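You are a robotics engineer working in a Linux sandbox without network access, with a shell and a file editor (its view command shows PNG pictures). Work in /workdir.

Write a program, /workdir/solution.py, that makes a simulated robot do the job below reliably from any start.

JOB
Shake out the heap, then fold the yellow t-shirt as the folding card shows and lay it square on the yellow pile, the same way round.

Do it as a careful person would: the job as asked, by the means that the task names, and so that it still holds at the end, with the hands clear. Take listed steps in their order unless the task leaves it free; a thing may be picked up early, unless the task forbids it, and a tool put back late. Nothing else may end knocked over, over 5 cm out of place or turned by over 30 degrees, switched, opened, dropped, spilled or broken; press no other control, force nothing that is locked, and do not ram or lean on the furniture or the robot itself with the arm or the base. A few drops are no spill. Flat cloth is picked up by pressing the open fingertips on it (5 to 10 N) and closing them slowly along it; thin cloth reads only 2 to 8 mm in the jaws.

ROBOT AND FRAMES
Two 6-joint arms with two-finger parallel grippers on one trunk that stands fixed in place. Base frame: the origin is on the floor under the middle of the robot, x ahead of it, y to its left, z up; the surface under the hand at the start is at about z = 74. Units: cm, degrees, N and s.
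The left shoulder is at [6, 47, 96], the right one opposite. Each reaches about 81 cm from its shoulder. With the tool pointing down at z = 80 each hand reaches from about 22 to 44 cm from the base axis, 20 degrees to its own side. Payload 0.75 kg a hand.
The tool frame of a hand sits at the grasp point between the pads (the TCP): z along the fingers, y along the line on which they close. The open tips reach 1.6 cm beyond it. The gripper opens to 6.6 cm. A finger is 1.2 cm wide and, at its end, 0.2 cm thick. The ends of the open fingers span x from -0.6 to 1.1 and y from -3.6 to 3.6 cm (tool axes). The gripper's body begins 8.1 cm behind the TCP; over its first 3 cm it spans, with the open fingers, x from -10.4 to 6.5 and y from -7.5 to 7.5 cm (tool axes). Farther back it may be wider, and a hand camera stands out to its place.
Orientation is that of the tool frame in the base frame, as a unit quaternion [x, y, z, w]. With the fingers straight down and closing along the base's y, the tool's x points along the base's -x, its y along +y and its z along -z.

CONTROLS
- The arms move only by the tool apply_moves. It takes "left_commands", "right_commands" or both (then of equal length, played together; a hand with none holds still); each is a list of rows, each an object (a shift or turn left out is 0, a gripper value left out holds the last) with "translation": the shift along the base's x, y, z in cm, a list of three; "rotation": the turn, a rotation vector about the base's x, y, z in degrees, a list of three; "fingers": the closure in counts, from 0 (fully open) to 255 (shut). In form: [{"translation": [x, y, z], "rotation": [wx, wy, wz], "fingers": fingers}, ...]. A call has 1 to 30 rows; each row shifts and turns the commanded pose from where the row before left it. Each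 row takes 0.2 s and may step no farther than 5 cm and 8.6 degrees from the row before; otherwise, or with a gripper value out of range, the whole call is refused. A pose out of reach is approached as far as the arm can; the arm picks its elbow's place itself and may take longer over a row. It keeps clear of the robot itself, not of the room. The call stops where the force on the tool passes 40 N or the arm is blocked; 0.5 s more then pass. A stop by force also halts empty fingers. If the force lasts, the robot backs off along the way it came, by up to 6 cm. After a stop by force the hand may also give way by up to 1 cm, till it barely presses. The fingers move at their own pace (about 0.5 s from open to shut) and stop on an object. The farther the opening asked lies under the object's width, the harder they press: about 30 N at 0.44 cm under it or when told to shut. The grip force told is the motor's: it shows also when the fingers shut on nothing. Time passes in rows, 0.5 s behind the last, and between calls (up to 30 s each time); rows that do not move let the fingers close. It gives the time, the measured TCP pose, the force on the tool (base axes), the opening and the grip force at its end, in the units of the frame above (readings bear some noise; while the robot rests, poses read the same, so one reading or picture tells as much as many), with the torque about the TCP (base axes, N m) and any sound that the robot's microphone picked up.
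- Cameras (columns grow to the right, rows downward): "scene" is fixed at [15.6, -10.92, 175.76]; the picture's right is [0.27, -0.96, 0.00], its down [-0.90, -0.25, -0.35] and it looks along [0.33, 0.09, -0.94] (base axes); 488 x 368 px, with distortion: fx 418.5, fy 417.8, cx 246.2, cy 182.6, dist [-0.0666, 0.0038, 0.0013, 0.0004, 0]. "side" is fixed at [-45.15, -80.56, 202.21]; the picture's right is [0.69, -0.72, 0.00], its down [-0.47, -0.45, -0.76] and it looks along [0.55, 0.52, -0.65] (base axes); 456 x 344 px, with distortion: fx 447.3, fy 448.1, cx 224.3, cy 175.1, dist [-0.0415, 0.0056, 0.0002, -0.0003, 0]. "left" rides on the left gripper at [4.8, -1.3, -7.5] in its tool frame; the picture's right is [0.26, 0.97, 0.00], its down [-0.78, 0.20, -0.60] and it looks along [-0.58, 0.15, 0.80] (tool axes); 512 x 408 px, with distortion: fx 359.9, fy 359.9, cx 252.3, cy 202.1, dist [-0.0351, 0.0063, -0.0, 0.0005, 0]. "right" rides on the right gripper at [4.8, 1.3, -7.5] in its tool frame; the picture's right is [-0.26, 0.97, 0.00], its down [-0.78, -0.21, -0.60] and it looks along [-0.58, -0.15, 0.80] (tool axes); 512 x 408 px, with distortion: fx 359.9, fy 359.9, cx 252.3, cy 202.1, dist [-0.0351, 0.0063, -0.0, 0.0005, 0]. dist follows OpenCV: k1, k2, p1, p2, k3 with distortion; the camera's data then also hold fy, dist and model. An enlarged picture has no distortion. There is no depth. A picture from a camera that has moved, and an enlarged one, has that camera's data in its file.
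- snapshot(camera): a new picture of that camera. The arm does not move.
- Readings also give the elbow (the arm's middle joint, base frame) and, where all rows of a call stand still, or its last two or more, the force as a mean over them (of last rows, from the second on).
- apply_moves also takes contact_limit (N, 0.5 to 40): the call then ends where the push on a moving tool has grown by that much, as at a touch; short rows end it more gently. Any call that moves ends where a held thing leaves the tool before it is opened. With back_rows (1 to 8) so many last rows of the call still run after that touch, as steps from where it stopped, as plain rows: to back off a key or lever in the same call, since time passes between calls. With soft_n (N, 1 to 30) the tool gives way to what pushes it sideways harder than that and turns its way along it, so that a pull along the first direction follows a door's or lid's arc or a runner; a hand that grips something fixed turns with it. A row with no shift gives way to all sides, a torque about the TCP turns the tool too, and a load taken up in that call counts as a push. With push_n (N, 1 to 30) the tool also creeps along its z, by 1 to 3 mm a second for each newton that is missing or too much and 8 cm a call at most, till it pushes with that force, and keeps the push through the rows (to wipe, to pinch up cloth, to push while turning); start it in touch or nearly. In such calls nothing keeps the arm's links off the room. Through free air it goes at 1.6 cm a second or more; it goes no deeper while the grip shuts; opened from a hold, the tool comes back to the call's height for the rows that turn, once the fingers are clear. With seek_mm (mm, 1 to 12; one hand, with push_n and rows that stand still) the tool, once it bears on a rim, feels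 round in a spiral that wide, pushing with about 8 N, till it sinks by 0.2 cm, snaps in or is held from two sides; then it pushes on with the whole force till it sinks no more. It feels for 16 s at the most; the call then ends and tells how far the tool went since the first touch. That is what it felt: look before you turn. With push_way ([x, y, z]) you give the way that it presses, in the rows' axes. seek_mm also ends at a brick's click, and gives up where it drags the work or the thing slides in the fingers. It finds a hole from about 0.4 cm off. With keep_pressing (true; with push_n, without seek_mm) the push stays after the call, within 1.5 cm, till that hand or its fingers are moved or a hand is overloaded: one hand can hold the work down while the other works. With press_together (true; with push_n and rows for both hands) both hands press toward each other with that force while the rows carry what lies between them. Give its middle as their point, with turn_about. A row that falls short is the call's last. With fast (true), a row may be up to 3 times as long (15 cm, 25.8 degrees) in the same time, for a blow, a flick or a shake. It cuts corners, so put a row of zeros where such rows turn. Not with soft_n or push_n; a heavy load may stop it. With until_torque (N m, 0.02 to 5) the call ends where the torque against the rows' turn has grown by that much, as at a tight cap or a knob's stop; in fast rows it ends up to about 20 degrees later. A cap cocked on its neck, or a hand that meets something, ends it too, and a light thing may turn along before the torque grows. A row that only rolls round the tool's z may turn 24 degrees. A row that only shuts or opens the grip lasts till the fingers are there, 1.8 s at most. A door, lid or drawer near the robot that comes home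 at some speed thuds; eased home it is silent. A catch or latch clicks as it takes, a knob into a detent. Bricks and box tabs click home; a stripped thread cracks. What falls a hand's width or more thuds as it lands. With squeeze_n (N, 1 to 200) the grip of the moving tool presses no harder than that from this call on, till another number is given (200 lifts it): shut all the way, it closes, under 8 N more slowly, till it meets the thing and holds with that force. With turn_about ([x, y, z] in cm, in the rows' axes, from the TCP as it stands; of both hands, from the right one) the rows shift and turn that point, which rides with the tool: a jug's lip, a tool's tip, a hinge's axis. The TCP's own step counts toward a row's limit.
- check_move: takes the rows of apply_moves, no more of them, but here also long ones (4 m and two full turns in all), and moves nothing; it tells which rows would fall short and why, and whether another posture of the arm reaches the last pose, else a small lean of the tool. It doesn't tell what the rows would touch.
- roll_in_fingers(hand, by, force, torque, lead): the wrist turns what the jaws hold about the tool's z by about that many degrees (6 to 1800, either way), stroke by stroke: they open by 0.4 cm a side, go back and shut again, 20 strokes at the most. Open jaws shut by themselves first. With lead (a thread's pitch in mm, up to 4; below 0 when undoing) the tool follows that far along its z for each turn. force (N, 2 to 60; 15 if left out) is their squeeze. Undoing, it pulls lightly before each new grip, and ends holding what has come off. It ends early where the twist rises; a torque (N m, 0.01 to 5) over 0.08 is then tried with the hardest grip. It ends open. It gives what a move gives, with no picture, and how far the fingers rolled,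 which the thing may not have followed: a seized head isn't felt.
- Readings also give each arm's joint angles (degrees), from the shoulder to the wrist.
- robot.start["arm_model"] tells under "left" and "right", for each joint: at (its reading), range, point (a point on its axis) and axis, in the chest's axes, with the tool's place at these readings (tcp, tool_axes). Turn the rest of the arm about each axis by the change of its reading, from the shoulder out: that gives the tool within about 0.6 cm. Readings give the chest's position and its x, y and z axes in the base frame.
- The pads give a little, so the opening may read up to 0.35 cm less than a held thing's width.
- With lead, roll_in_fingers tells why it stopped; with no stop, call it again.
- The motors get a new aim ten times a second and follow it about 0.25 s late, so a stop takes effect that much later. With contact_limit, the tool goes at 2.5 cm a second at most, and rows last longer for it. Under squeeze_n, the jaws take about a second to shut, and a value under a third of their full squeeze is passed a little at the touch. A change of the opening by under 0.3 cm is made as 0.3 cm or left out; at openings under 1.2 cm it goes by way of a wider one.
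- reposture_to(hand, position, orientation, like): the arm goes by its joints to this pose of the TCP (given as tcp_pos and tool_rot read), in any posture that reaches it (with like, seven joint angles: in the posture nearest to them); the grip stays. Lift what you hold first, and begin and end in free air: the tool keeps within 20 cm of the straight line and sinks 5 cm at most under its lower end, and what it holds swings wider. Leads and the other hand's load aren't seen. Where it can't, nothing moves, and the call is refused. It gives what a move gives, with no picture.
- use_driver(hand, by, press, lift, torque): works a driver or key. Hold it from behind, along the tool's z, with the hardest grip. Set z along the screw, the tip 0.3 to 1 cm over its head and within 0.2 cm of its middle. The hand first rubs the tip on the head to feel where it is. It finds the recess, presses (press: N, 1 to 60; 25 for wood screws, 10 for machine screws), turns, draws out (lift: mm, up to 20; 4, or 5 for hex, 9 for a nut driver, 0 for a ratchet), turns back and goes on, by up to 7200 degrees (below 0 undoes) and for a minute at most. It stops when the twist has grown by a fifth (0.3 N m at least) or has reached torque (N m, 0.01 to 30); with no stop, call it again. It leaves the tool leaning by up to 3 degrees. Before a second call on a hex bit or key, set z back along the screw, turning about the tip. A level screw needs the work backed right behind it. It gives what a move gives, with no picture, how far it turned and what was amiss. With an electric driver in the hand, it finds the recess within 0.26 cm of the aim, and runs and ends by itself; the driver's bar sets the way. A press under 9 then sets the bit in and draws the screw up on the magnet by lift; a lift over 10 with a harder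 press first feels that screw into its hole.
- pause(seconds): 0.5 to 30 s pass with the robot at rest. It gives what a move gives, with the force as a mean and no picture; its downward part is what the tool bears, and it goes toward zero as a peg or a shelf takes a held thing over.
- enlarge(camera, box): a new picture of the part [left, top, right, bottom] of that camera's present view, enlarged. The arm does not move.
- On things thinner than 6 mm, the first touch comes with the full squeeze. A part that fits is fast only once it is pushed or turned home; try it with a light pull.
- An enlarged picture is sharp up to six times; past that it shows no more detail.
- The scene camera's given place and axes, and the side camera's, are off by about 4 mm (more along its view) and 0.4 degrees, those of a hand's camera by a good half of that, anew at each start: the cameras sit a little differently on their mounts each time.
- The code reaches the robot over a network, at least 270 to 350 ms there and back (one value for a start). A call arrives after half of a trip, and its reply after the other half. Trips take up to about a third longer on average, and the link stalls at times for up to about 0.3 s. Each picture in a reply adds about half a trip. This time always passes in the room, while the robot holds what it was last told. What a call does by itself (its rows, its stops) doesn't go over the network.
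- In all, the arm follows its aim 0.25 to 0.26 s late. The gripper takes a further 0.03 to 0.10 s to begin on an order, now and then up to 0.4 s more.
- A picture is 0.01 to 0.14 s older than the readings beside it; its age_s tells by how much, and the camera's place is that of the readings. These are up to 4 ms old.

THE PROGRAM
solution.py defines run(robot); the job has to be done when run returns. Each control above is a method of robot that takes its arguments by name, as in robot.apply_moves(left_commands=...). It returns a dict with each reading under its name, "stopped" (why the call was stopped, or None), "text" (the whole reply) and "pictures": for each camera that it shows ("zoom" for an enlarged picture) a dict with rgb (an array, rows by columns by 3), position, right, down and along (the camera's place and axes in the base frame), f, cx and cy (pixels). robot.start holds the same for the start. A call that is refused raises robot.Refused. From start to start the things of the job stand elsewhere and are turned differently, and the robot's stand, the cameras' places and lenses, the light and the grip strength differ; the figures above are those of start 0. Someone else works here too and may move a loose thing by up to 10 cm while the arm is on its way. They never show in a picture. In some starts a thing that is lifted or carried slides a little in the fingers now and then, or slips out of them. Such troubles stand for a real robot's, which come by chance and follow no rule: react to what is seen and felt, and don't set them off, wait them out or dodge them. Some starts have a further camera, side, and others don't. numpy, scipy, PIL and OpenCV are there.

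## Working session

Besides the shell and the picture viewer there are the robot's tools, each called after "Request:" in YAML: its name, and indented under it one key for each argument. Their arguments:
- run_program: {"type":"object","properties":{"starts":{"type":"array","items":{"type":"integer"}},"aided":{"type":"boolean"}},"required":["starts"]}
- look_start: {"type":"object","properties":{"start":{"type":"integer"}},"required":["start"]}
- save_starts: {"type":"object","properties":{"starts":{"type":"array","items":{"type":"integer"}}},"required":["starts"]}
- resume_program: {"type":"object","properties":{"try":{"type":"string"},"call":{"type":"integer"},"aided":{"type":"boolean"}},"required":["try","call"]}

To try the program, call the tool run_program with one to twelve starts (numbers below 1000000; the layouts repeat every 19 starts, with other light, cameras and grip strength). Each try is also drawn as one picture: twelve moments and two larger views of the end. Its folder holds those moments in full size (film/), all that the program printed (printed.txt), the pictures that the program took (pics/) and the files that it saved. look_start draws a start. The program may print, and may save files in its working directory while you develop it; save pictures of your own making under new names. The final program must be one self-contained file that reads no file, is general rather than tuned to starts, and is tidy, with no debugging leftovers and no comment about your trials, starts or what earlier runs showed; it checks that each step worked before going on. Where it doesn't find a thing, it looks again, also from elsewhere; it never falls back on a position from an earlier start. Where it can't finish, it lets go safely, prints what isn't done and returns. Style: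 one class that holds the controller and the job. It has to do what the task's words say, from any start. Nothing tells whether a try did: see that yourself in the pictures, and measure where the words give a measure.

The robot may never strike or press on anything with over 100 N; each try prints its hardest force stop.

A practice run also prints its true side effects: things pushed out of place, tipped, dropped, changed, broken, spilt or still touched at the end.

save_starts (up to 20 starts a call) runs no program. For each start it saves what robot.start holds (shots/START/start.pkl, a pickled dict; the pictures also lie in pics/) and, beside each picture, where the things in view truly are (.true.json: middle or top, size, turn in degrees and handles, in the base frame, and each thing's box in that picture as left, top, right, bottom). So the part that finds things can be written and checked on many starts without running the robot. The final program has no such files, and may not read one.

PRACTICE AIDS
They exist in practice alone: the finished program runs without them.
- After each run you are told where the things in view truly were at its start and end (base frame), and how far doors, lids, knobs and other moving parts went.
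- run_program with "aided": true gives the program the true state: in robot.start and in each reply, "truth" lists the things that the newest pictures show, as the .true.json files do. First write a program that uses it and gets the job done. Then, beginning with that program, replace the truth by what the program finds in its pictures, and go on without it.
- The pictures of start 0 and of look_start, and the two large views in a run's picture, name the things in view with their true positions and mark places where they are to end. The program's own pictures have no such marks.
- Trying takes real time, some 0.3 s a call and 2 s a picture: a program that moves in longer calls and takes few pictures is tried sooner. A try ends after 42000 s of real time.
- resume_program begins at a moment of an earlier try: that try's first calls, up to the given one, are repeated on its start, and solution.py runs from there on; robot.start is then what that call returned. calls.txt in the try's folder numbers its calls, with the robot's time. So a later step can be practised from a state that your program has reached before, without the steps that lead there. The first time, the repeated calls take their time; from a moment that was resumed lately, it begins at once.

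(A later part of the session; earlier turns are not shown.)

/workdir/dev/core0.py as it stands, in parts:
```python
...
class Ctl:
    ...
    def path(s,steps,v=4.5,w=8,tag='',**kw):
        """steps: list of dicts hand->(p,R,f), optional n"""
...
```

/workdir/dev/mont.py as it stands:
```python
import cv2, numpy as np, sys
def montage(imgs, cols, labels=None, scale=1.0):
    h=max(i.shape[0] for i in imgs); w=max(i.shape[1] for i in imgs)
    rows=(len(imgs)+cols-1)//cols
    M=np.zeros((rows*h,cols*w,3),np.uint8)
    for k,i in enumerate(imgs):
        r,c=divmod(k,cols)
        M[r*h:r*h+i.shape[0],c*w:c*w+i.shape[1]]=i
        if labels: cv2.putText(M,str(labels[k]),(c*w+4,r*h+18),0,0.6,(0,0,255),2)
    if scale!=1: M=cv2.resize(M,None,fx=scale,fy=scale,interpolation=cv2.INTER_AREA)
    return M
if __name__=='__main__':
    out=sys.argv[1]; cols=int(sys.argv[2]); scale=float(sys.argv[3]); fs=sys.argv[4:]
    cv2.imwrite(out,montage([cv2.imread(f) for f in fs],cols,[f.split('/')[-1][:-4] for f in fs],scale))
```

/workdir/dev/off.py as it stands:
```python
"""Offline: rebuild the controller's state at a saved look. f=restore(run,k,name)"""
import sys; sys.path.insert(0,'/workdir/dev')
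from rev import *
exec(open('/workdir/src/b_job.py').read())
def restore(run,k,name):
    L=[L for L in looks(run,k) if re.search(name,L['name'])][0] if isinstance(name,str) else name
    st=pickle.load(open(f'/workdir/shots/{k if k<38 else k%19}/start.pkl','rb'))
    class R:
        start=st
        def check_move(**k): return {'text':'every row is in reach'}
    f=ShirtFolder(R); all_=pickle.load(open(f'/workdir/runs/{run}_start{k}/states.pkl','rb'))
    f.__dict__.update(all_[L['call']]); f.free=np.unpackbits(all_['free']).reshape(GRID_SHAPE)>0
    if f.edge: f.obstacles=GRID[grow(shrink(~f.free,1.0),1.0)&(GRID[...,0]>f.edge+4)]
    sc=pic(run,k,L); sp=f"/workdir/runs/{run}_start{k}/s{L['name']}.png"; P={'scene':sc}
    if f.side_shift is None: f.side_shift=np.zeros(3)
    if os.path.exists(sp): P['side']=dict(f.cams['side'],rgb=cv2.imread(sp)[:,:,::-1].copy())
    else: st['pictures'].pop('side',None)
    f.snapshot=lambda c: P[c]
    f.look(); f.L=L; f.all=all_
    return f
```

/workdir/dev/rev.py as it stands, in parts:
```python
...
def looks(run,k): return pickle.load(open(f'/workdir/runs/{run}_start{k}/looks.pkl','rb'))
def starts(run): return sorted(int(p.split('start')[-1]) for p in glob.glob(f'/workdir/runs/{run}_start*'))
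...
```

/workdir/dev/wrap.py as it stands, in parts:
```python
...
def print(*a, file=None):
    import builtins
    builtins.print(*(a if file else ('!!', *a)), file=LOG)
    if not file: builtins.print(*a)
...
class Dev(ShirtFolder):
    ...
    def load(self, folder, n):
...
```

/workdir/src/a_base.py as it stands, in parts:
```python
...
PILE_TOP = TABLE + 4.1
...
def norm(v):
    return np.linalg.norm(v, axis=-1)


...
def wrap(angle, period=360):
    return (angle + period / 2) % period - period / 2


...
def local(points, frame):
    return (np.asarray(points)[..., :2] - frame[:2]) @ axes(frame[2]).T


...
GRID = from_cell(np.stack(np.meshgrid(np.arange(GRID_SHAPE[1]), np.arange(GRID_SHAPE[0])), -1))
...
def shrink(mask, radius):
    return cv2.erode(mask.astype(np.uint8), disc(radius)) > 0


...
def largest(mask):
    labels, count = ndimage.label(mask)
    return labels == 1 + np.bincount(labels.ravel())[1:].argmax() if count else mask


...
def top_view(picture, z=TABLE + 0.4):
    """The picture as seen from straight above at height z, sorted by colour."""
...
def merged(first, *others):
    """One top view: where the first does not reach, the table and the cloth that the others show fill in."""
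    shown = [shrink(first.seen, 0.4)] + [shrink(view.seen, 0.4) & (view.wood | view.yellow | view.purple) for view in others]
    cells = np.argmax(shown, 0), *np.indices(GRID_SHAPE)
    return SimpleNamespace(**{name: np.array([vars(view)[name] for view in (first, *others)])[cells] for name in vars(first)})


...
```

View /workdir/tmp/a.png

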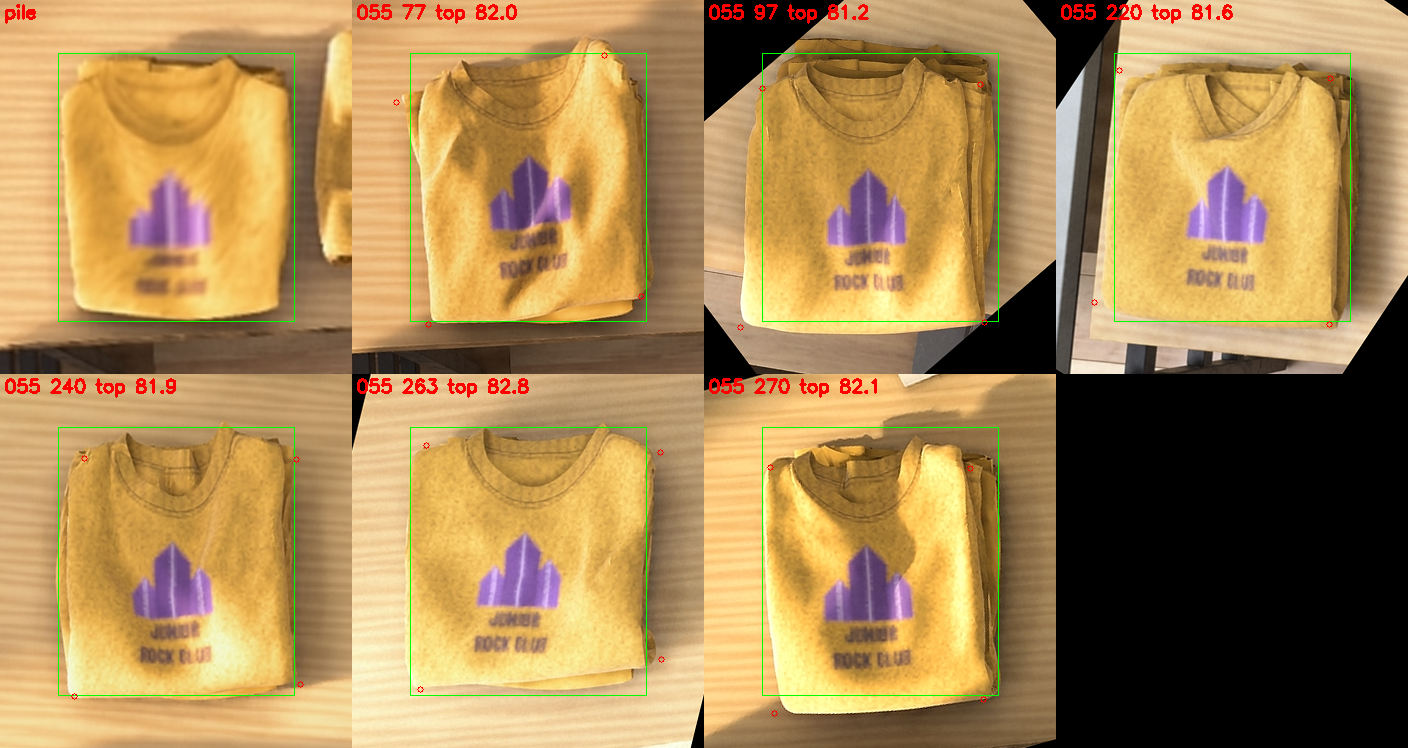

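```bash
cd /workdir && cat > tmp/aim.py <<'EOF'
import sys; sys.path.insert(0,'/workdir/dev')
from off import *
rows=[]
for run in sys.argv[1].split(','):
  for k in starts(run):
    LL=looks(run,k)
    for i,L in enumerate(LL):
        if not L['name'].endswith('_stack') or not L['T'] or L['T']['centre'][2]<78.5 or L['T']['lies_open']>0.33: continue
        f=restore(run,k,L); f.pile=L['pile']
        v=merged(*(top_view(p,PILE_TOP+2.5) for p in f.pictures)); pur=largest(v.purple&(norm(GRID-f.pile[:2])<14))
        if pur.sum()<14*25: continue
        spot=local(GRID[pur].mean(0),f.pile); C=local(np.array(L['T']['corners']),f.pile)
        fold=C[C[:,1]<0]; top=C[C[:,1]>0]
        v=merged(*(top_view(p,PILE_TOP+0.7) for p in f.pictures)); own=local(GRID[largest(shrink(v.yellow|v.purple,0.4)&(norm(GRID-f.pile[:2])<22))],f.pile)
        band=own[(own[:,1]>-10)&(own[:,1]<-6),0]
        tp=[t for M in LL[max(i-4,0):i+1] for t in M['truth'] or [] if t['name'].startswith('folded yellow') and t['centre'][2]>76.5]
        tr=np.r_[local(tp[-1]['centre'],f.pile),wrap(tp[-1]['yaw']+90-f.pile[2])] if tp else np.full(3,np.nan)
        print(run,k,L['name'][:3],'held' if L['held'] else '    ','spot',np.round(spot,1),'centre',np.round(local(L['T']['centre'],f.pile),1),'fold u',np.round(np.sort(fold[:,0]),1),'v',np.round(fold[np.argsort(fold[:,0]),1],1),'top u',np.round(np.sort(top[:,0]),1),'sil',np.round([band.min()-.4,band.max()+.4],1),'true pile',np.round(tr,1))
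EOF
python tmp/aim.py 047,052,055; cat tmp/gv.txt | cut -c1-3000
```

```text
047 48 v18 held spot [ 0.4 -3.4] centre [-0.1 -2.7] fold u [-8.9 11.3] v [-11.6 -12.8] top u [-10.3   9.2] sil [-10.1  12.2] true pile [-0.6 -0.6  0. ]
047 48 v19      spot [ 0.5 -3.6] centre [-0.  -2.4] fold u [-8.9 11.3] v [-11.9 -12.8] top u [-10.5  10. ] sil [-9.9 12. ] true pile [-0.6 -0.6  0. ]
047 48 v20      spot [ 0.5 -3.1] centre [-0.1 -2.2] fold u [-8.9 11.3] v [-11.8 -12.7] top u [-10.5  10.1] sil [-9.9 12.2] true pile [-0.6 -0.6  0. ]
047 48 v21      spot [ 0.6 -3.1] centre [-0.1 -2.2] fold u [-8.9 11.3] v [-11.8 -12.7] top u [-10.5  10.1] sil [-9.9 12.2] true pile [-0.6 -0.6  0. ]
047 52 v29 held spot [ 1.5 -1.9] centre [ 0.6 -0.4] fold u [-8.1 11.2] v [-10.5  -9.5] top u [-10.7   9. ] sil [-10.9  11.7] true pile [-0.1 -0.1  1. ]
047 52 v30 held spot [ 0.7 -2. ] centre [-0.2 -0.6] fold u [-10.2  10. ] v [ -9.9 -10.4] top u [-10.9   9. ] sil [-10.9  10.7] true pile [-0.1 -0.1  1. ]
047 52 v31      spot [ 0.6 -2. ] centre [-0.1 -0.1] fold u [-10.1  10. ] v [-10.  -10.5] top u [-10.8   9.6] sil [-10.9  10.7] true pile [-0.1 -0.1  1. ]
047 52 v32      spot [ 0.6 -1.3] centre [-0.1  0.1] fold u [-10.1  10. ] v [ -9.9 -10.3] top u [-11.    9.6] sil [-10.9  10.9] true pile [-0.1 -0.1  1. ]
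047 52 v33      spot [ 0.6 -1.3] centre [-0.1  0.1] fold u [-10.1  10. ] v [ -9.9 -10.3] top u [-11.    9.6] sil [-10.9  10.9] true pile [-0.1 -0.1  1. ]
047 61 v19 held spot [ 2.1 -3.7] centre [ 0.3 -1.8] fold u [-9.2 11.5] v [-11.3 -10.2] top u [-11.5   9.8] sil [-10.3  12.6] true pile [0.3 0.5 1. ]
047 61 v20 held spot [ 0.5 -3.6] centre [-1.2 -1.8] fold u [-12.1   9.8] v [-11.1 -11.1] top u [-12.2   9. ] sil [-12.2  10.5] true pile [0.3 0.5 1. ]
047 61 v21      spot [ 0.4 -3.9] centre [-1.1 -1.5] fold u [-12.    9.8] v [-11.1 -11.2] top u [-11.5   8. ] sil [-11.9  10.2] true pile [0.3 0.5 1. ]
047 61 v22      spot [-0.  -3.4] centre [-1.2 -1.4] fold u [-12.    9.7] v [-11.1 -11.1] top u [-11.4   8. ] sil [-12.1  10.6] true pile [0.3 0.5 1. ]
047 61 v23      spot [-0.1 -3.4] centre [-1.2 -1.4] fold u [-12.    9.7] v [-11.1 -11.1] top u [-11.4   8. ] sil [-12.1  10.6] true pile [0.3 0.5 1. ]
047 65 v18 held spot [ 1.5 -2.7] centre [ 1.3 -1.2] fold u [-8.  12.9] v [-11.   -9.6] top u [-10.3   8.8] sil [-9.8 12.7] true pile [ 0.2 -0.2  0.5]
047 65 v19 held spot [ 0.6 -3.1] centre [ 0.4 -1.5] fold u [-9.6 11.7] v [-11.2 -10.8] top u [-10.8   8.1] sil [-9.7 11.8] true pile [ 0.2 -0.2  0.5]
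047 65 v20      spot [ 0.6 -3. ] centre [ 0.4 -1. ] fold u [-9.6 11.8] v [-11.3 -10.7] top u [-10.8   7.6] sil [-9.6 11.8] true pile [ 0.2 -0.2  0.5]
047 65 v21      spot [ 0.6 -2.7] centre [ 0.4 -1. ] fold u [-9.6 11.8] v [-11.3 -10.7] top u [-10.9   7.7] sil [-9.7 11.8] true pile [ 0.2 -0.2  0.5]
047 65 v22      spot [ 0.6 -2.7] centre [ 0.4 -1. ] fold u [-9.6 11.8] v [-11.3 -10.7] top u [-10.9   7.7] sil [-9.6 11.8] true pile [ 0.2 -0.2  0.5]
047 69 v45 held spot [ 1.2 -3. ] centre [-0.2 -0.8] fold u [-9.6  9.8] v [-10.7 -10.2] top u [-11.    8.6] sil [-9.7 10.5] true pile [-0.3  0.1  0.5]
047 69 v46      spot [ 1.  -3.2] centre [-0.4 -0.5] fold u [-9.6  9.9] v [-10.9 -10.3] top u [-10.8   6.2] sil [-9.8 10.3] true pile [-0.3  0.1  0.5]
047 81 v19 held spot [-0.1 -2.9] centre [ 0.1 -2.2] fold u [-9.2 10.6] v [-11.1 -11.2] top u [-10.7   7.2] sil [-9.8 10.9] true pile [-0.2 -0.6 -0.5]
047 81 v20 held spot [ 1.  -3.5] centre [ 1.1 -2.7] fold u [-7.3 12.5] v [-12.9 -11. ] top u [-10.7   7.2] sil [-9.9 12.9] true pile [-0.2 -0.6 -0.5]
047 81 v21      spot [ 1.  -3.7] centre [ 1.1 -2.5] fold u [-7.3 12.4] v [-13.  -11.1] top u [-9.4  9.2] sil [-9.8 12.9] true pile [-0.2 -0.6 -0.5]
047 81 v22      spot [ 1.4 -2.9] centre [ 1.2 -2.3] fold u [-7.2 12.5] v [-12.9 -10.9] top u [-9.5  9.3] sil [-9.8 12.9] true pile [-0.2 -0.6 -0.5]
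047 81 v23      spot [ 1.4 -2.9] centre [ 1.2 -2.3] fold u [-7.2 12.5] v [-12.9 -10.9] top u [-9.5  9.3] sil [-9.7 12.9] true pile [-0.2 -0.6 -0.5]
047 87 v18 held spot [ 1.9 -3.4] centre [ 0.5 -1.5] fold u [-7.  12.4] v [-11.3  -8.6] top u [-9.6  5.3] sil [-10.9  12.8] true pile [-0.4 -0.2  1. ]
047 87 v19      spot [ 1.7 -3.4] centre [ 0.9 -1.3] fold u [-6.9 12.3] v [-11.5  -8.9] top u [-9.6 10.8] sil [-10.7  12.7] true pile [-0.4 -0.2  1. ]
047 87 v20      spot [ 1.5 -1.1] centre [ 1.  -0.5] fold u [-6.7 12.6] v [-11.4  -8.6] top u [-10.1  10.8] sil [-10.8  13.2] true pile [-0.4 -0.2  1. ]
047 87 v21      spot [ 1.5 -1.1] centre [ 1.  -0.5] fold u [-6.7 12.6] v [-11.4  -8.6] top u [-10.1  10.8] sil [-10.8  13.1] true pile [-0.4 -0.2  1. ]
047 93 v17 held spot [ 0.  -3.7] centre [ 0.4 -1.7] fold u [-10.  10.] v [-10.3 -11.2] top u [-10.2   9.4] sil [-10.6  10. ] true pile [0.6 0.2 1. ]
047 93 v18 held spot [ 1.  -3.8] centre [ 1. -2.] fold u [-8.7 11.5] v [-11.8 -11.4] top u [-10.2   9.6] sil [-10.1  11.4] true pile [0.6 0.2 1. ]
047 93 v19      spot [ 0.9 -3.8] centre [ 1.  -1.6] fold u [-8.7 11.5] v [-11.9 -11.4] top u [-8.6  9.7] sil [-10.1  11.2] true pile [0.6 0.2 1. ]
047 93 v20      spot [ 1.1 -3.1] centre [ 1.  -1.4] fold u [-8.7 11.5] v [-11.9 -11.3] top u [-8.8  9.7] sil [-10.1  11.3] true pile [0.6 0.2 1. ]
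047 93 v21      spot [ 1.1 -3.1] centre [ 1.  -1.4] fold u [-8.7 11.5] v [-11.9 -11.3] top u [-8.8  9.7] sil [-10.1  11.3] true pile [0.6 0.2 1. ]
047 99 v17 held spot [ 0.1 -3.1] centre [-0.8 -2.7] fold u [-10.1  10. ] v [-10.4 -12.5] top u [-12.9   8.9] sil [-10.5  11.1] true pile [-0.3 -0.8  1. ]
047 99 v18 held spot [ 0.8 -3.3] centre [-0.1 -2.9] fold u [-8.8 11.3] v [-11.7 -12.2] top u [-12.6   9.1] sil [-10.5  12.7] true pile [-0.3 -0.8  1. ]
047 99 v19      spot [ 0.7 -3.5] centre [-0.1 -2.8] fold u [-9.  11.4] v [-11.9 -12.2] top u [-12.6   8.5] sil [-10.5  12.6] true pile [-0.3 -0.8  1. ]
047 99 v20      spot [ 0.7 -3.3] centre [-0.1 -2.7] fold u [-9.  11.4] v [-11.9 -12.2] top u [-12.7   8.5] sil [-10.5  12.7] true pile [-0.3 -0.8  1. ]
047 99 v21      spot [ 0.7 -3.3] centre [-0.1 -2.7] fold u [-9.  11.4] v [-11.9 -12.2] top u [-12.7   8.5] sil [-10.5  12.6] true pile [-0.3 -0.8  1. ]
052 48 v20 held spot [-0.2 -3.5] centre [-1.  -2.2] fold u [-12.    8.4] v [-11.8 -12.8] top u [-11.    8.5] sil [-11.3   9.6] true pile [-0.6 -0.6  0.5]
052 48 v21 held spot [ 1.  -3.5] centre [ 0.1 -2.4] fold u [-10.4  10.2] v [-12.6 -12.8] top u [-10.1   9.5] sil [-10.2  11.1] true pile [-0.6 -0.6  0.5]
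052 48 v22      spot [ 1.1 -3.4] centre [ 0.2 -2. ] fold u [-10.3  10.2] v [-12.7 -12.9] top u [-10.9  10.2] sil [-10.   11.1] true pile [-0.6 -0.6  0.5]
052 48 v23      spot [ 1.  -3.2] centre [ 0.1 -2.1] fold u [-10.3  10.2] v [-12.7 -12.8] top u [-10.9  10.2] sil [-10.2  11.1] true pile [-0.6 -0.6  0.5]
052 48 v24      spot [ 1.  -3.2] centre [ 0.1 -2.1] fold u [-10.3  10.2] v [-12.7 -12.8] top u [-10.9  10.2] sil [-10.2  11.1] true pile [-0.6 -0.6  0.5]
052 81 v20 held spot [-0.3 -2.2] centre [-0.1 -1.6] fold u [-11.4   9.7] v [-10.4 -10.7] top u [-9.9  9.4] sil [-11.   10.6] true pile [-0.3 -0.6 -0.5]
052 81 v21 held spot [ 0.8 -2.4] centre [ 0.8 -1.9] fold u [-9.6 11.6] v [-11.7 -10.6] top u [-9.6  9.9] sil [-9.9 12.3] true pile [-0.3 -0.6 -0.5]
052 81 v22      spot [ 0.7 -2.6] centre [ 0.7 -1.6] fold u [-9.7 11.6] v [-11.9 -10.9] top u [-9.9  8.8] sil [-9.9 12.2] true pile [-0.3 -0.6 -0.5]
052 81 v23      spot [ 0.7 -2.4] centre [ 0.7 -1.6] fold u [-9.7 11.6] v [-11.9 -10.9] top u [-9.9  9.2] sil [-9.9 12.2] true pile [-0.3 -0.6 -0.5]
052 81 v24      spot [ 0.7 -2.4] centre [ 0.7 -1.6] fold u [-9.7 11.6] v [-11.9 -10.9] top u [-9.9  9.2] sil [-9.9 12.2] true pile [-0.3 -0.6 -0.5]
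052 94 v21 held spot [ 0.1 -3.6] centre [ 0.1 -1.5] fold u [-11.2   8.6] v [ -8.6 -10.7] top u [-9.1 10.6] sil [-10.7  11. ] true pile [-0.1 -0.4  0. ]
052 94 v22 held spot [-0.  -3.4] centre [-0.  -1.5] fold u [-11.5   8.5] v [ -9.  -10.9] top u [-9.  10.8] sil [-11.   11.3] true pile [-0.1 -0.4  0. ]
052 94 v23 held spot [ 0.7 -3.5] centre [ 0.6 -1.6] fold u [-10.4   9.4] v [ -9.9 -10.4] top u [-8.8 11. ] sil [-10.5  12.2] true pile [-0.1 -0.4  0. ]
052 94 v24      spot [ 0.5 -3.7] centre [ 0.4 -1.2] fold u [-10.5   9.5] v [-10.2 -10.6] top u [-7.8  9.4] sil [-10.7  12.1] true pile [-0.1 -0.4  0. ]
052 94 v25      spot [ 0.8 -2.2] centre [ 0.5 -0.8] fold u [-10.4   9.4] v [ -9.9 -10.3] top u [-7.9  9.5] sil [-10.7  12.3] true pile [-0.1 -0.4  0. ]
052 94 v26      spot [ 0.8 -2.2] centre [ 0.5 -0.8] fold u [-10.4   9.4] v [ -9.9 -10.3] top u [-7.9  9.5] sil [-10.7  12.3] true pile [-0.1 -0.4  0. ]
052 213 v18 held spot [ 0.7 -2.6] centre [-0.3 -1.3] fold u [-11.5   9.6] v [ -9.9 -11.3] top u [-11.   9.] sil [-10.9  11.2] true pile [-0.7 -0.   0. ]
052 213 v19      spot [ 0.7 -2.7] centre [-0.3 -1. ] fold u [-11.5   9.5] v [-10.  -11.5] top u [-9.9  9.8] sil [-10.7  11.2] true pile [-0.7 -0.   0. ]
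052 213 v20      spot [ 0.8 -2. ] centre [-0.3 -0.9] fold u [-11.4   9.5] v [-10.  -11.5] top u [-10.1   9.9] sil [-10.7  11.2] true pile [-0.7 -0.   0. ]
052 213 v21      spot [ 0.8 -2. ] centre [-0.3 -0.9] fold u [-11.4   9.5] v [-10.  -11.5] top u [-10.1   9.9] sil [-10.7  11.2] true pile [-0.7 -0.   0. ]
052 216 v23 held spot [ 0.3 -2.9] centre [-0.8 -1.1] fold u [-12.1   8.2] v [-10.1 -11. ] top u [-11.   11.4] sil [-11.6   9.5] true pile [-0.6  0.   0. ]
052 216 v24      spot [ 0.  -3.1] centre [-1.  -0.8] fold u [-12.1   8.2] v [-10.2 -11. ] top u [-9.8 10. ] sil [-11.6   9.5] true pile [-0.6  0.   0. ]
052 216 v25      spot [-0.1 -2.7] centre [-0.9 -0.7] fold u [-12.1   8.2] v [-10.2 -11. ] top u [-10.   10.4] sil [-11.6   9.5] true pile [-0.6  0.   0. ]
052 216 v26      spot [-0.1 -2.7] centre [-0.9 -0.7] fold u [-12.1   8.2] v [-10.2 -11. ] top u [-10.   10.4] sil [-11.6   9.5] true pile [-0.6  0.   0. ]
052 217 v33 held spot [ 1.2 -1.1] centre [ 2.1 -0.7] fold u [-6.6 12.5] v [ -9.5 -10.4] top u [-10.3   9.8] sil [-9.6 12.1] true pile [ 0.1 -0.2 -1. ]
052 217 v34      spot [ 1.2 -0.9] centre [ 2.1 -0.3] fold u [-6.6 12.6] v [ -9.5 -10.2] top u [-9.7 10.9] sil [-9.6 12.4] true pile [ 0.1 -0.2 -1. ]
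052 217 v35      spot [ 1.5 -0. ] centre [2.1 0. ] fold u [-6.5 12.7] v [-9.5 -9.9] top u [-9.7 11.1] sil [-9.6 12.4] true pile [ 0.1 -0.2 -1. ]
052 217 v36      spot [ 1.5 -0. ] centre [2.1 0. ] fold u [-6.5 12.7] v [-9.5 -9.9] top u [-9.7 11.1] sil [-9.6 12.4] true pile [ 0.1 -0.2 -1. ]
052 223 v20 held spot [-0.5 -2.4] centre [-2.1 -1.5] fold u [-13.4   6.6] v [ -9. -11.] top u [-11.7   8.3] sil [-11.6   9.1] true pile [-1.3 -0.5  0. ]
052 223 v21 held spot [ 0.7 -2.6] centre [-0.9 -1.8] fold u [-11.6   8.3] v [-10.4 -11.4] top u [-11.2   8.9] sil [-10.4  10.4] true pile [-1.3 -0.5  0. ]
052 223 v22      spot [ 0.4 -2.7] centre [-1.  -1.4] fold u [-11.7   8.3] v [-10.7 -11.4] top u [-11.5   8.6] sil [-10.3  10.4] true pile [-1.3 -0.5  0. ]
052 223 v23      spot [ 0.3 -2.4] centre [-1.  -1.4] fold u [-11.7   8.3] v [-10.7 -11.4] top u [-11.5   8.7] sil [-10.3  10.4] true pile [-1.3 -0.5  0. ]
052 223 v24      spot [ 0.3 -2.4] centre [-1.  -1.4] fold u [-11.7   8.3] v [-10.7 -11.4] top u [-11.5   8.7] sil [-10.3  10.4] true pile [-1.3 -0.5  0. ]
055 77 v20 held spot [ 0.3 -3.2] centre [ 0.  -1.7] fold u [-10.3   9.6] v [-10.1 -12.3] top u [-6.8 10.1] sil [-11.1   9.5] true pile [ 0.4 -0.5  0. ]
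055 77 v21      spot [ 0.4 -3.1] centre [ 0.3 -1.4] fold u [-10.3   9.6] v [-10.1 -12.5] top u [-6.7 12. ] sil [-11.1   9.6] true pile [ 0.4 -0.5  0. ]
055 77 v22      spot [-0.4 -1.4] centre [-0.  -0.9] fold u [-10.3   9.1] v [ -9.9 -12.4] top u [-6.9 12. ] sil [-11.1   9.2] true pile [ 0.4 -0.5  0. ]
055 77 v23      spot [-0.4 -1.4] centre [-0.  -0.9] fold u [-10.3   9.1] v [ -9.9 -12.4] top u [-6.9 12. ] sil [-11.1   9.2] true pile [ 0.4 -0.5  0. ]
055 97 v19 held spot [-1.3 -2. ] centre [ 0.2 -1.3] fold u [-11.5  10.5] v [-10.  -11.7] top u [-8.9  9.6] sil [-11.4  11. ] true pile [ 0.1 -0.4  0.5]
055 97 v20 held spot [ 1.5 -3.3] centre [ 2.6 -2.7] fold u [-7.4 14.2] v [-13.2 -11.4] top u [-8.6 10.7] sil [-9.4 13.7] true pile [ 0.1 -0.4  0.5]
055 97 v21 held spot [ 0.4 -3.1] centre [ 1.4 -2.6] fold u [-9.4 12.8] v [-12.2 -12.5] top u [-9.  10.4] sil [-9.7 12.4] true pile [ 0.1 -0.4  0.5]
055 97 v22      spot [ 0.5 -3.1] centre [ 1.4 -2.4] fold u [-9.5 12.8] v [-12.3 -12.6] top u [-9.  10.1] sil [-9.8 12.6] true pile [ 0.1 -0.4  0.5]
055 97 v23      spot [ 0.9 -2.5] centre [ 1.5 -2.3] fold u [-9.4 12.8] v [-12.3 -12.8] top u [-9.1 10.7] sil [-9.8 12.8] true pile [ 0.1 -0.4  0.5]
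055 97 v24      spot [ 0.9 -2.5] centre [ 1.5 -2.3] fold u [-9.4 12.8] v [-12.3 -12.8] top u [-9.1 10.7] sil [-9.8 12.8] true pile [ 0.1 -0.4  0.5]
055 220 v30 held spot [ 0.2 -2.4] centre [ 0.6 -0.8] fold u [-9.8 11.7] v [-10.8 -10. ] top u [-10.2   8.6] sil [-10.7  11.8] true pile [0.7 0.4 2. ]
055 220 v31 held spot [ 0.4 -3.1] centre [ 1.1 -1.7] fold u [-8.9 12.7] v [-12.2 -10.5] top u [-10.   10.1] sil [-10.4  12.4] true pile [0.7 0.4 2. ]
055 220 v32      spot [ 0.2 -3. ] centre [ 1.  -1.4] fold u [-8.8 12.6] v [-12.5 -10.5] top u [-8.7  9.9] sil [-10.4  12.4] true pile [0.7 0.4 2. ]
055 220 v33      spot [ 0.2 -2.4] centre [ 1.  -1.2] fold u [-8.8 12.6] v [-12.4 -10.5] top u [-8.9 10.3] sil [-10.5  12.3] true pile [0.7 0.4 2. ]
055 220 v34      spot [ 0.2 -2.5] centre [ 1.  -1.2] fold u [-8.8 12.6] v [-12.4 -10.5] top u [-8.9 10.3] sil [-10.5  12.3] true pile [0.7 0.4 2. ]
055 240 v19 held spot [ 0.4 -3.2] centre [-0.8 -2.2] fold u [-11.4   9.2] v [-11.  -12.2] top u [-11.5   9.1] sil [-10.7  10.2] true pile [-0.7 -0.7 -1. ]
055 240 v20      spot [ 0.3 -3.2] centre [-0.8 -1.8] fold u [-11.3   9.2] v [-11.2 -12.2] top u [-9.3  8. ] sil [-10.7  10.2] true pile [-0.7 -0.7 -1. ]
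055 240 v21      spot [ 0.3 -2.8] centre [-0.9 -1.7] fold u [-11.3   9.2] v [-11.2 -12.2] top u [-10.9   8.4] sil [-10.7  10.2] true pile [-0.7 -0.7 -1. ]
055 240 v22      spot [ 0.3 -2.8] centre [-0.9 -1.7] fold u [-11.3   9.2] v [-11.2 -12.2] top u [-10.9   8.4] sil [-10.7  10.4] true pile [-0.7 -0.7 -1. ]
055 263 v19 held spot [ 1.1 -2.5] centre [-1.  -0.8] fold u [-11.4   9.8] v [ -9.6 -11.7] top u [-11.6  10.2] sil [-11.2  11.7] true pile [-0.5 -0.   0.5]
055 263 v20      spot [ 0.9 -2.5] centre [-1.  -0.5] fold u [-11.4   9.8] v [ -9.6 -11.8] top u [-11.6   9.2] sil [-11.2  11.7] true pile [-0.5 -0.   0.5]
055 263 v21      spot [ 0.5 -1.8] centre [-1.1 -0.4] fold u [-12.1   9.8] v [ -8.9 -11.7] top u [-12.    9.3] sil [-11.2  11.6] true pile [-0.5 -0.   0.5]
055 263 v22      spot [ 0.4 -1.8] centre [-1.1 -0.4] fold u [-12.1   9.8] v [ -8.9 -11.7] top u [-12.    9.3] sil [-11.2  11.6] true pile [-0.5 -0.   0.5]
055 270 v18 held spot [ 0.9 -2.1] centre [ 1.3 -1.8] fold u [-9.6  9.3] v [-10.9 -12.5] top u [-7.8 10.4] sil [-10.7  10.2] true pile [ 0.9 -0.3  1. ]
055 270 v19 held spot [ 1.  -3.4] centre [ 1.4 -3.1] fold u [-9.3  9.6] v [-12.5 -13.8] top u [-7.7 10.4] sil [-10.6  10.6] true pile [ 0.9 -0.3  1. ]
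055 270 v20      spot [ 0.9 -3.4] centre [ 1.4 -2.9] fold u [-9.3  9.6] v [-12.5 -13.8] top u [-8.2 10.8] sil [-10.6  10.6] true pile [ 0.9 -0.3  1. ]
055 270 v21      spot [ 0.8 -3.1] centre [ 1.4 -2.8] fold u [-9.3  9.6] v [-12.5 -13.8] top u [-8.2 10. ] sil [-10.6  10.6] true pile [ 0.9 -0.3  1. ]
055 270 v22      spot [ 0.8 -3.1] centre [ 1.4 -2.8] fold u [-9.3  9.6] v [-12.5 -13.8] top u [-8.2 10. ] sil [-10.6  10.6] true pile [ 0.9 -0.3  1. ]
('052', 48, 'v02_survey') 0 0; ('052', 48, 'v03_take_first_corner') 0 0; ('052', 48, 'v05_hang_and_drape') 0 0; ('052', 48, 'v06_take_side') 0 0; ('052', 48, 'v07_spread_out') 0 0; ('052', 48, 'v08_shake_out') 0 0; ('052', 48, 'v09_turn_over') 0 0; ('052', 48, 'v10_turn_over') 0 0; ('052', 48, 'v11_turn_over') 0 0; ('052', 48, 'v12_turn_over') 0 0; ('052', 48, 'v13_fold_far_side') 0 0; ('052', 48, 'v14_fold_far_side') 0 0; ('052', 48, 'v15_fold_hem') 0 0; ('052', 48, 'v16_fold_hem') 0 0; ('052', 48, 'v17_fetch_pile') 0 0; ('052', 48, 'v18_fetch_pile') 0 0; ('052', 48, 'v19_fetch_pile') 0 0; ('052', 48, 'v20_stack') 9 0; ('052', 48, 'v21_stack') 9 0; ('052', 48, 'v22_stack') 9 0; ('052', 85, 'v02_survey') 0 0; ('052', 97, 'v04_hang_and_trail') 4 0; ('052', 97, 'v06_take_side') 1 0; ('052', 97, 'v07_spread_out') 0 0; ('052', 97, 'v08_shake_out') 7 0; ('052', 97, 'v09_turn_over') 0 0; ('052', 97, 'v11_turn_over') 1 1; ('052', 97, 'v12_turn_over') 2 0; ('052', 97, 'v15_fold_hem') 0 0; ('052', 97, 'v19_return_pile') 1 0; ('052', 97, 'v22_hang_and_drape') 0 0; ('052', 213, 'v02_survey') 0 0; ('052', 213, 'v03_take_first_corner') 0 0; ('052', 213, 'v04_hang_and_trail') 4 0; ('052', 213, 'v05_hang_and_drape') 0 0; ('052', 213, 'v06_take_side') 0 0; ('052', 213, 'v07_spread_out') 0 0; ('052', 213, 'v08_shake_out') 0 0; ('052', 213, 'v09_turn_over')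 0 0; ('052', 213, 'v10_turn_over') 0 0; ('052', 213, 'v11_turn_over') 0 0; ('052', 213, 'v12_turn_over') 0 0; ('052', 213, 'v13_fold_far_side') 0 0; ('052', 213, 'v14_fold_far_side') 0 0; ('052', 213, 'v15_fold_hem') 0 0; ('052', 213, 'v16_fold_hem') 0 0; ('052', 213, 'v17_fetch_pile') 0 0; ('052', 213, 'v18_stack') 9 0; ('052', 213, 'v19_stack') 9 0; ('052', 213, 'v20_stack') 9 0; ('052', 213, 'v21_stack') 9 0; ('052', 213, 'v22_return_pile') 9 0; ('052', 217, 'v02_survey') 10 0; ('052', 217, 'v03_take_first_corner') 21 1; ('052', 217, 'v04_hang_and_trail') 33 5; ('052', 217, 'v10_hang_and_trail') 72 67; ('052', 217, 'v17_take_first_corner') 3 0; ('052', 217, 'v18_hang_and_trail') 56 43; ('052', 223, 'v02_survey') 0 0; ('052', 223, 'v03_take_first_corner') 0 0; ('052', 223, 'v04_hang_and_trail') 0 0; ('052', 223, 'v05_hang_and_drape') 0 0; ('052', 223, 'v06_take_side') 0 0; ('052', 223, 'v07_spread_out') 0 0; ('052', 223, 'v08_shake_out') 0 0; ('052', 223, 'v09_make_room') 0 0; ('052', 223, 'v10_turn_over') 0 0; ('052', 223, 'v11_turn_over') 0 0; ('052', 223, 'v12_turn_over') 0 0; ('052', 223, 'v13_turn_over') 0 0; ('052', 223, 'v14_fold_far_side') 0 0; ('052', 223, 'v15_fold_far_side') 0 0; ('052', 223, 'v16_fold_hem') 0 0; ('052', 223, 'v17_fold_hem') 0 0; ('052', 223, 'v18_fetch_pile') 0 0; ('052', 223, 'v19_fetch_pile') 0 0; ('052', 223, 'v20_stack') 10 0; ('052', 223, 'v21_stack') 10 0; ('052', 223, 'v22_stack') 10 0; ('054', 205, 'v02_survey') 100 0; ('054', 205, 'v03_start') 99 0; ('054', 219, 'v02_survey') 4 0; ('054', 219, 'v03_start') 4 0; ('054', 238, 'v02_survey') 14 0; ('054', 238, 'v03_start') 13
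```

```bash
cd /workdir && python tmp/aim.py 043,046,047,052,055 > tmp/aim.txt; python - <<'EOF'
import re,numpy as np
R=[]
for l in open('/workdir/tmp/aim.txt'):
    if 'held' not in l: continue
    g=[np.array(x.split(),float) for x in re.findall(r'\[(.*?)\]',l)]
    spot,cen,fu,fv,tu,sil,tp=g
    if len(fu)!=2 or np.isnan(tp[0]): continue
    R.append((spot[0],sil.mean(),fu.mean()-tp[0],cen[0]-tp[0],tu.mean()-tp[0],spot[1],fv.mean()-tp[1],cen[1]-tp[1],np.ptp(sil)))
R=np.array(R); print(len(R),R.mean(0).round(2),R.std(0).round(2), R[:,8].min(),R[:,8].max())
for name,y in (('fold',R[:,2]),('centre',R[:,3]),('top',R[:,4]),('mean',(R[:,2]+R[:,3])/2)):
    for cols in ([0],[1],[0,1]):
        X=np.c_[R[:,cols],np.ones(len(R))]; c=np.linalg.lstsq(X,y,rcond=None)[0]; print(name,cols,c.round(2),(y-X@c).std().round(2))
for y in (R[:,6],R[:,7]):
    X=np.c_[R[:,5]+3.2,np.ones(len(R))]; c=np.linalg.lstsq(X,y,rcond=None)[0]; print('v',c.round(2),(y-X@c).std().round(2))
EOF
python - <<'EOF'
import sys; sys.path.insert(0,'/workdir/dev')
from rev import *
res=pickle.load(open('/workdir/tmp/gv.pkl','rb'))
big=[r for r in res if r[4]>=3 or r[3]>25]
print([(r[0],r[1],r[2][:3],round(r[3]),round(r[4])) for r in big])
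seen={}; ims=[];lab=[]
for r in sorted(big,key=lambda r:-r[4]):
    seen[r[1]]=seen.get(r[1],0)+1
    if seen[r[1]]<=3 and len(ims)<28: ims+=r[5:7]; lab+=[f'{r[0]} {r[1]} {r[2][:3]} {r[3]:.0f} {r[4]:.0f}','side']
cv2.imwrite('/workdir/tmp/a.png',montage(ims,4,lab,1))
EOF
```

```text
37 [  0.61   0.38   0.36   0.32  -0.37  -2.95 -10.79  -1.48  21.86] [0.67 0.78 1.39 0.73 0.92 0.62 0.83 0.59 0.88] 20.2 23.700000000000003
fold [0] [ 1.24 -0.39] 1.11
fold [1] [ 1.56 -0.22] 0.65
fold [0, 1] [ 0.32  1.41 -0.36] 0.63
centre [0] [0.5  0.01] 0.65
centre [1] [0.74 0.04] 0.45
centre [0, 1] [0.03 0.72 0.03] 0.45
top [0] [-0.23 -0.23] 0.9
top [1] [-0.14 -0.32] 0.91
top [0, 1] [-0.2  -0.05 -0.23] 0.9
mean [0] [ 0.87 -0.19] 0.82
mean [1] [ 1.15 -0.09] 0.45
mean [0, 1] [ 0.18  1.06 -0.17] 0.44
v [  0.57 -10.93] 0.75
v [ 0.67 -1.64] 0.42
[('052', 217, 'v04', 33, 5), ('052', 217, 'v10', 72, 67), ('052', 217, 'v18', 56, 43), ('054', 205, 'v02', 100, 0), ('054', 205, 'v03', 99, 0), ('054', 245, 'v02', 39, 0), ('054', 245, 'v03', 30, 0), ('054', 265, 'v02', 29, 0), ('054', 265, 'v03', 29, 0), ('054', 270, 'v02', 32, 0), ('054', 270, 'v03', 32, 0), ('054', 280, 'v02', 48, 0), ('054', 280, 'v03', 48, 0), ('055', 76, 'v02', 57, 1), ('055', 76, 'v03', 62, 1), ('055', 76, 'v04', 97, 0), ('055', 77, 'v02', 44, 1), ('055', 77, 'v03', 39, 1), ('055', 205, 'v02', 100, 0), ('055', 205, 'v03', 102, 0), ('055', 205, 'v04', 166, 0), ('055', 205, 'v09', 69, 0), ('055', 205, 'v10', 56, 0), ('055', 205, 'v14', 38, 0), ('055', 205, 'v15', 38, 0), ('055', 205, 'v16', 169, 0), ('055', 240, 'v04', 18, 7), ('055', 240, 'v05', 62, 45), ('055', 245, 'v02', 39, 0), ('055', 245, 'v03', 30, 0), ('055', 245, 'v04', 106, 0), ('055', 245, 'v19', 32, 0), ('055', 245, 'v20', 33, 0), ('055', 245, 'v21', 26, 0), ('055', 245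, 'v22', 28, 0), ('055', 270, 'v02', 32, 0), ('055', 270, 'v03', 33, 0), ('055', 270, 'v04', 34, 1), ('055', 280, 'v02', 48, 0), ('055', 280, 'v03', 48, 0), ('055', 280, 'v04', 194, 2), ('055', 280, 'v07', 66, 7), ('055', 280, 'v08', 74, 14), ('055', 280, 'v09', 105, 46), ('055', 280, 'v10', 69, 0), ('055', 280, 'v11', 146, 27), ('055', 280, 'v13', 53, 21), ('055', 280, 'v15', 39, 14), ('055', 280, 'v16', 48, 11), ('055', 280, 'v17', 49, 15), ('055', 280, 'v18', 49, 13), ('055', 280, 'v19', 104, 26), ('055', 280, 'v20', 16, 8), ('055', 280, 'v22', 33, 9)]
```

View /workdir/tmp/a.png

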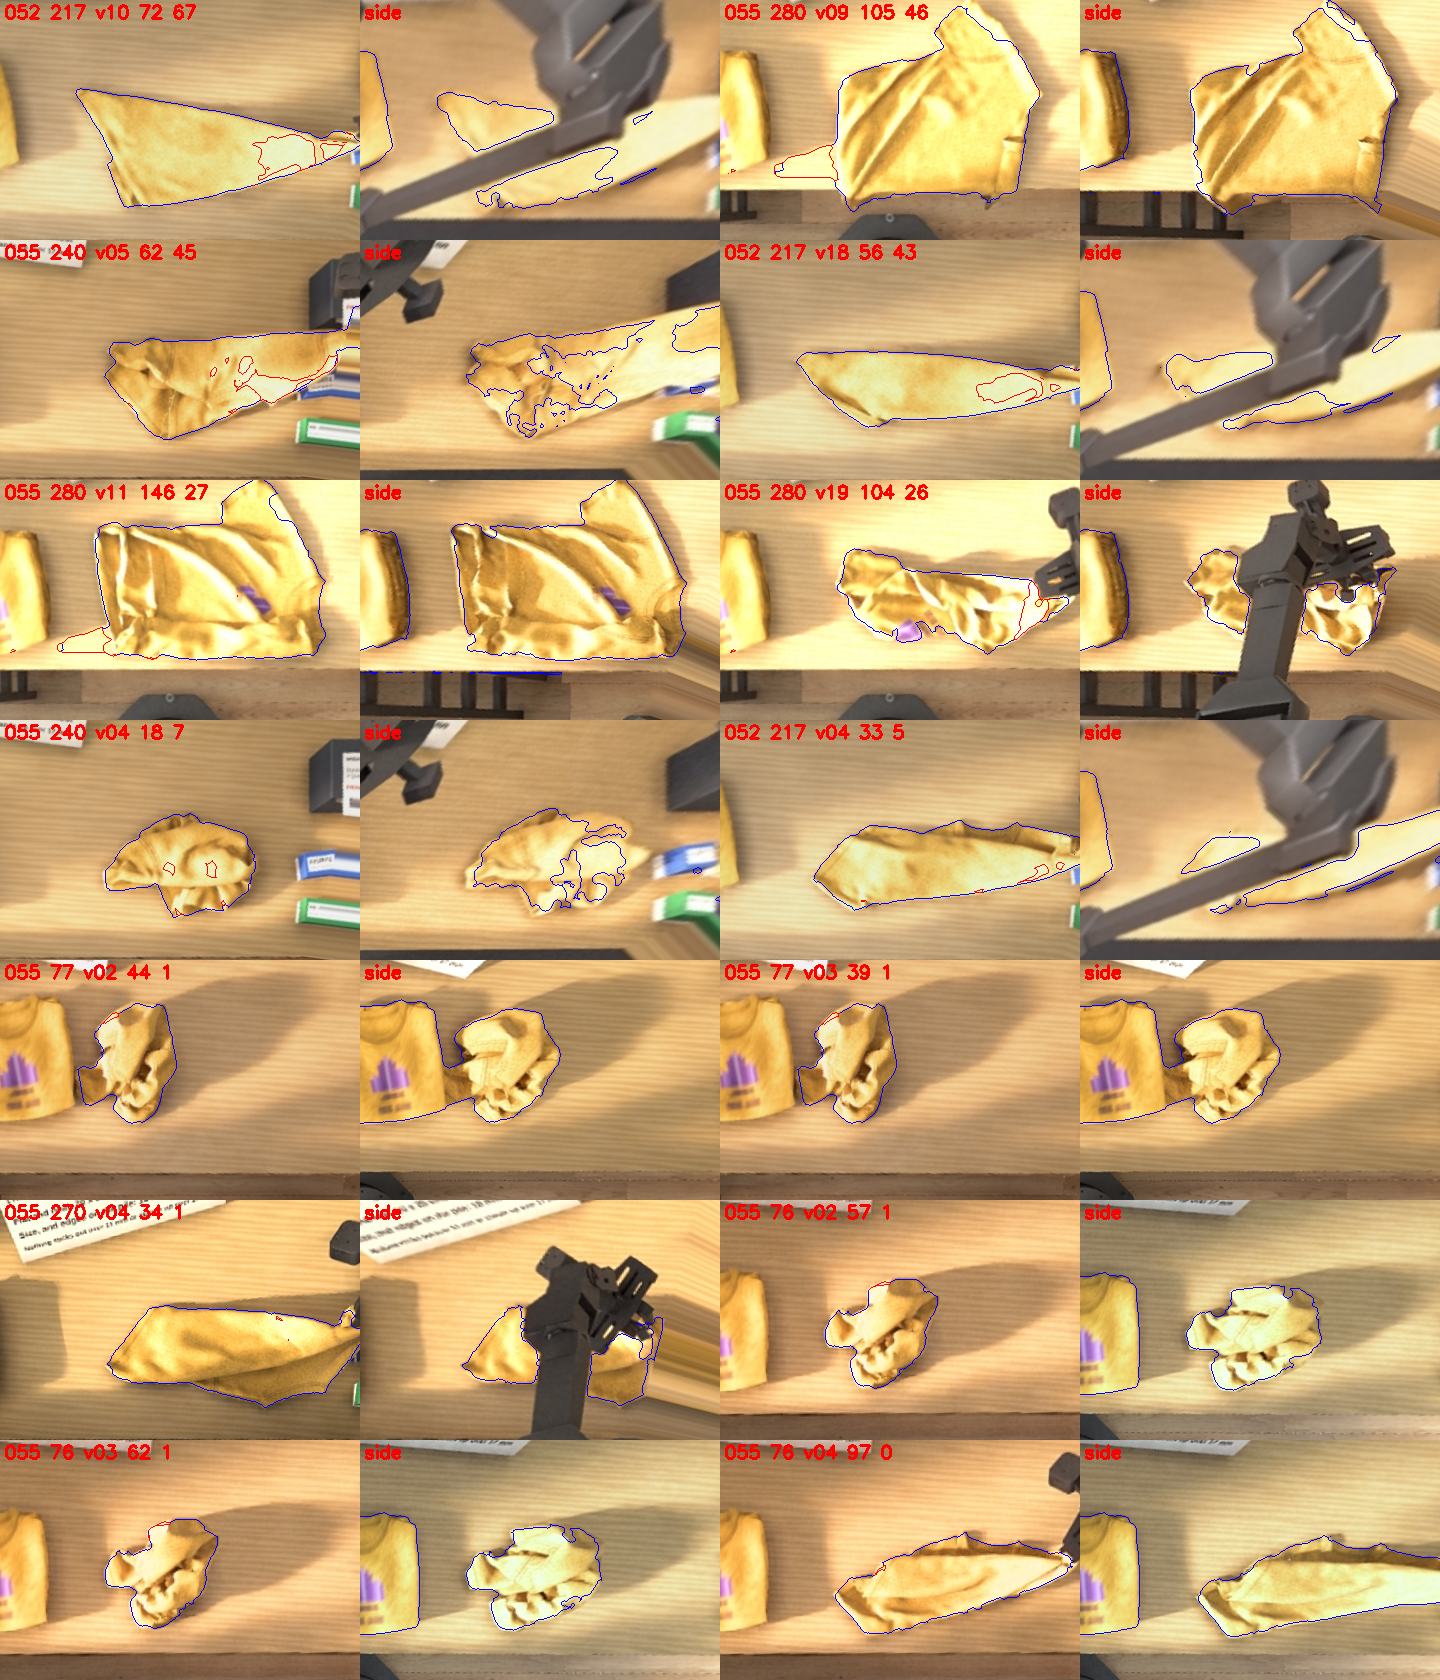

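```bash
cd /workdir && grep -n -B14 -A3 -m1 'stopped in row' runs/055_start85/log.txt | cut -c1-170 | sed 's/left joints allow.*//; s/right joints allow.*//' ; echo; grep -n -B6 -A2 -m1 'stopped in row' runs/055_start77/log.txt | cut -c1-200| sed 's/left joints allow.*//; s/right joints allow.*//'; PX=3 COLS=8 python dev/rev.py 055 'v(0[3-9]|[1-4])' 205 77 && echo ok
```

```text
507-  ready True flip 1 area 1305 purple 0.0 misfit [0.3, 0.7, 1.1, 1.9, -1.4, 0.3] [42.6, -29.0, -88.0] truth [[-3.0, -32.8], [15.1, -34.8], [26.3, 2.3], [0.6, 2.1]]
508-  line -1 [10.2, 9.3] 0.5 {}
509-== fold_far_side call 269 wall 7528 t 583.0
510-  line -1 [10.2, 9.3] 0.5 {}
511-  pinch {'left': [55.4, 5.0, 74.0, 7.1, -33.5, -71.4], 'right': [66.8, -28.0, 74.0, 13.4, 19.9, 56.1]} [3.9, 3.5]
512-[270] fold_far_side 12r wall 7536 t 589.5  
513-     l [56.5, 7.3, 74.8, 6.4, -33.8, -70.7] err [-0.7, 1.7, -1.3] F [-5.1, 5.0, 4.0] w 3.96 q [30, 61, 0, 54, 36, 46, -62]
514-     r [66.4, -28.8, 76.5, 13.1, 20.8, 55.8] err [-0.4, -1.0, 0.4] F [1.5, 0.4, 1.0] w 3.54 q [10, 58, 0, 54, 24, 50, -58]
515-[271] fold_far_side 13r push wall 7585 t 593.1  
516-     l [57.8, 6.2, 74.7, 10.3, -35.0, -68.8] err [2.2, 3.1, -0.9] F [8.2, 0.6, 6.9] w 0.0 q [31, 62, 0, 52, 36, 42, -60]
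517-     r [67.4, -28.0, 75.0, 14.5, 21.6, 55.3] err [0.2, -1.2, 1.1] F [-0.1, -0.2, 11.0] w 0.36 q [10, 61, 0, 51, 24, 48, -58]
518-  widths [0.0, 0.36] {'left': [2.4, 1.2], 'right': [0.6, -0.0]} gap 35.6
519-[272] fold_far_side 2r wall 7602 t 594.3  
520-     l [57.7, 5.9, 74.7, 10.4, -36.4, -70.0] err [0.3, 2.1, -0.0] F [-3.4, 7.4, 11.5] w 0.0 q [31, 63, 0, 53, 39, 41, -64]
521:[273] fold_far_side 6r push wall 7619 t 595.7 stopped in row 3 (left hand): the force on the tool passed its limit at 40 N (the readings are from after the stop); the
522-     l [58.0, 5.1, 74.7, 12.2, -38.2, -69.7] err [0.8, 3.5, 0.5] F [0.7, -1.4, 2.3] w 0.0 q [31, 63, 0, 53, 42, 38, -66]
523-!! EXPECT a move was stopped (stopped in row 3 (left hand): the force on the tool passed its limit at 40 N (the readings are from after the stop); the commanded pose 
524-!! A step went wrong: a move was stopped (stopped in row 3 (left hand): the force on the tool passed its limit at 40 N (the readings are from after the stop); the com

497-[278] take_side 12r wall 7621 t 579.9  
498-     l [56.0, -5.6, 75.1, 27.7, -34.9, -51.3] err [-0.2, 0.9, -1.0] F [-4.0, 3.2, 1.7] w 3.48 q [47, 65, 0, 52, 12, 17, -14]
499-[279] take_side 6r push wall 7713 t 586.9  
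500-     l [56.9, -7.1, 75.0, 28.7, -36.7, -51.3] err [0.6, 0.4, -0.7] F [-1.5, 3.3, 7.4] w 0.12 q [47, 69, 0, 45, 12, 18, -14]
501-  widths [0.12] {'left': [0.7, -0.5]} gap 40.1
502-== hang_and_drape call 279 wall 7713 t 586.9
503:[280] hang_and_drape 11r wall 7747 t 589.5 stopped in row 5 (left hand): the held thing left the tool; the commanded pose is now the measured one 
504-     l [51.1, -0.2, 87.3, 15.1, -19.0, -52.0] err [4.6, -8.5, -36.7] F [1.9, -2.1, 0.4] w 0.03 q [48, 47, 0, 54, 0, 53, -5]
505-     r [36.6, -37.8, 87.0, -2.3, 0.7, 64.0] err [-9.2, 0.2, -37.0] F [1.2, 0.6, -0.3] w 0.42 q [19, 4, 0, 120, -1, 57, -45]
58
ok
```

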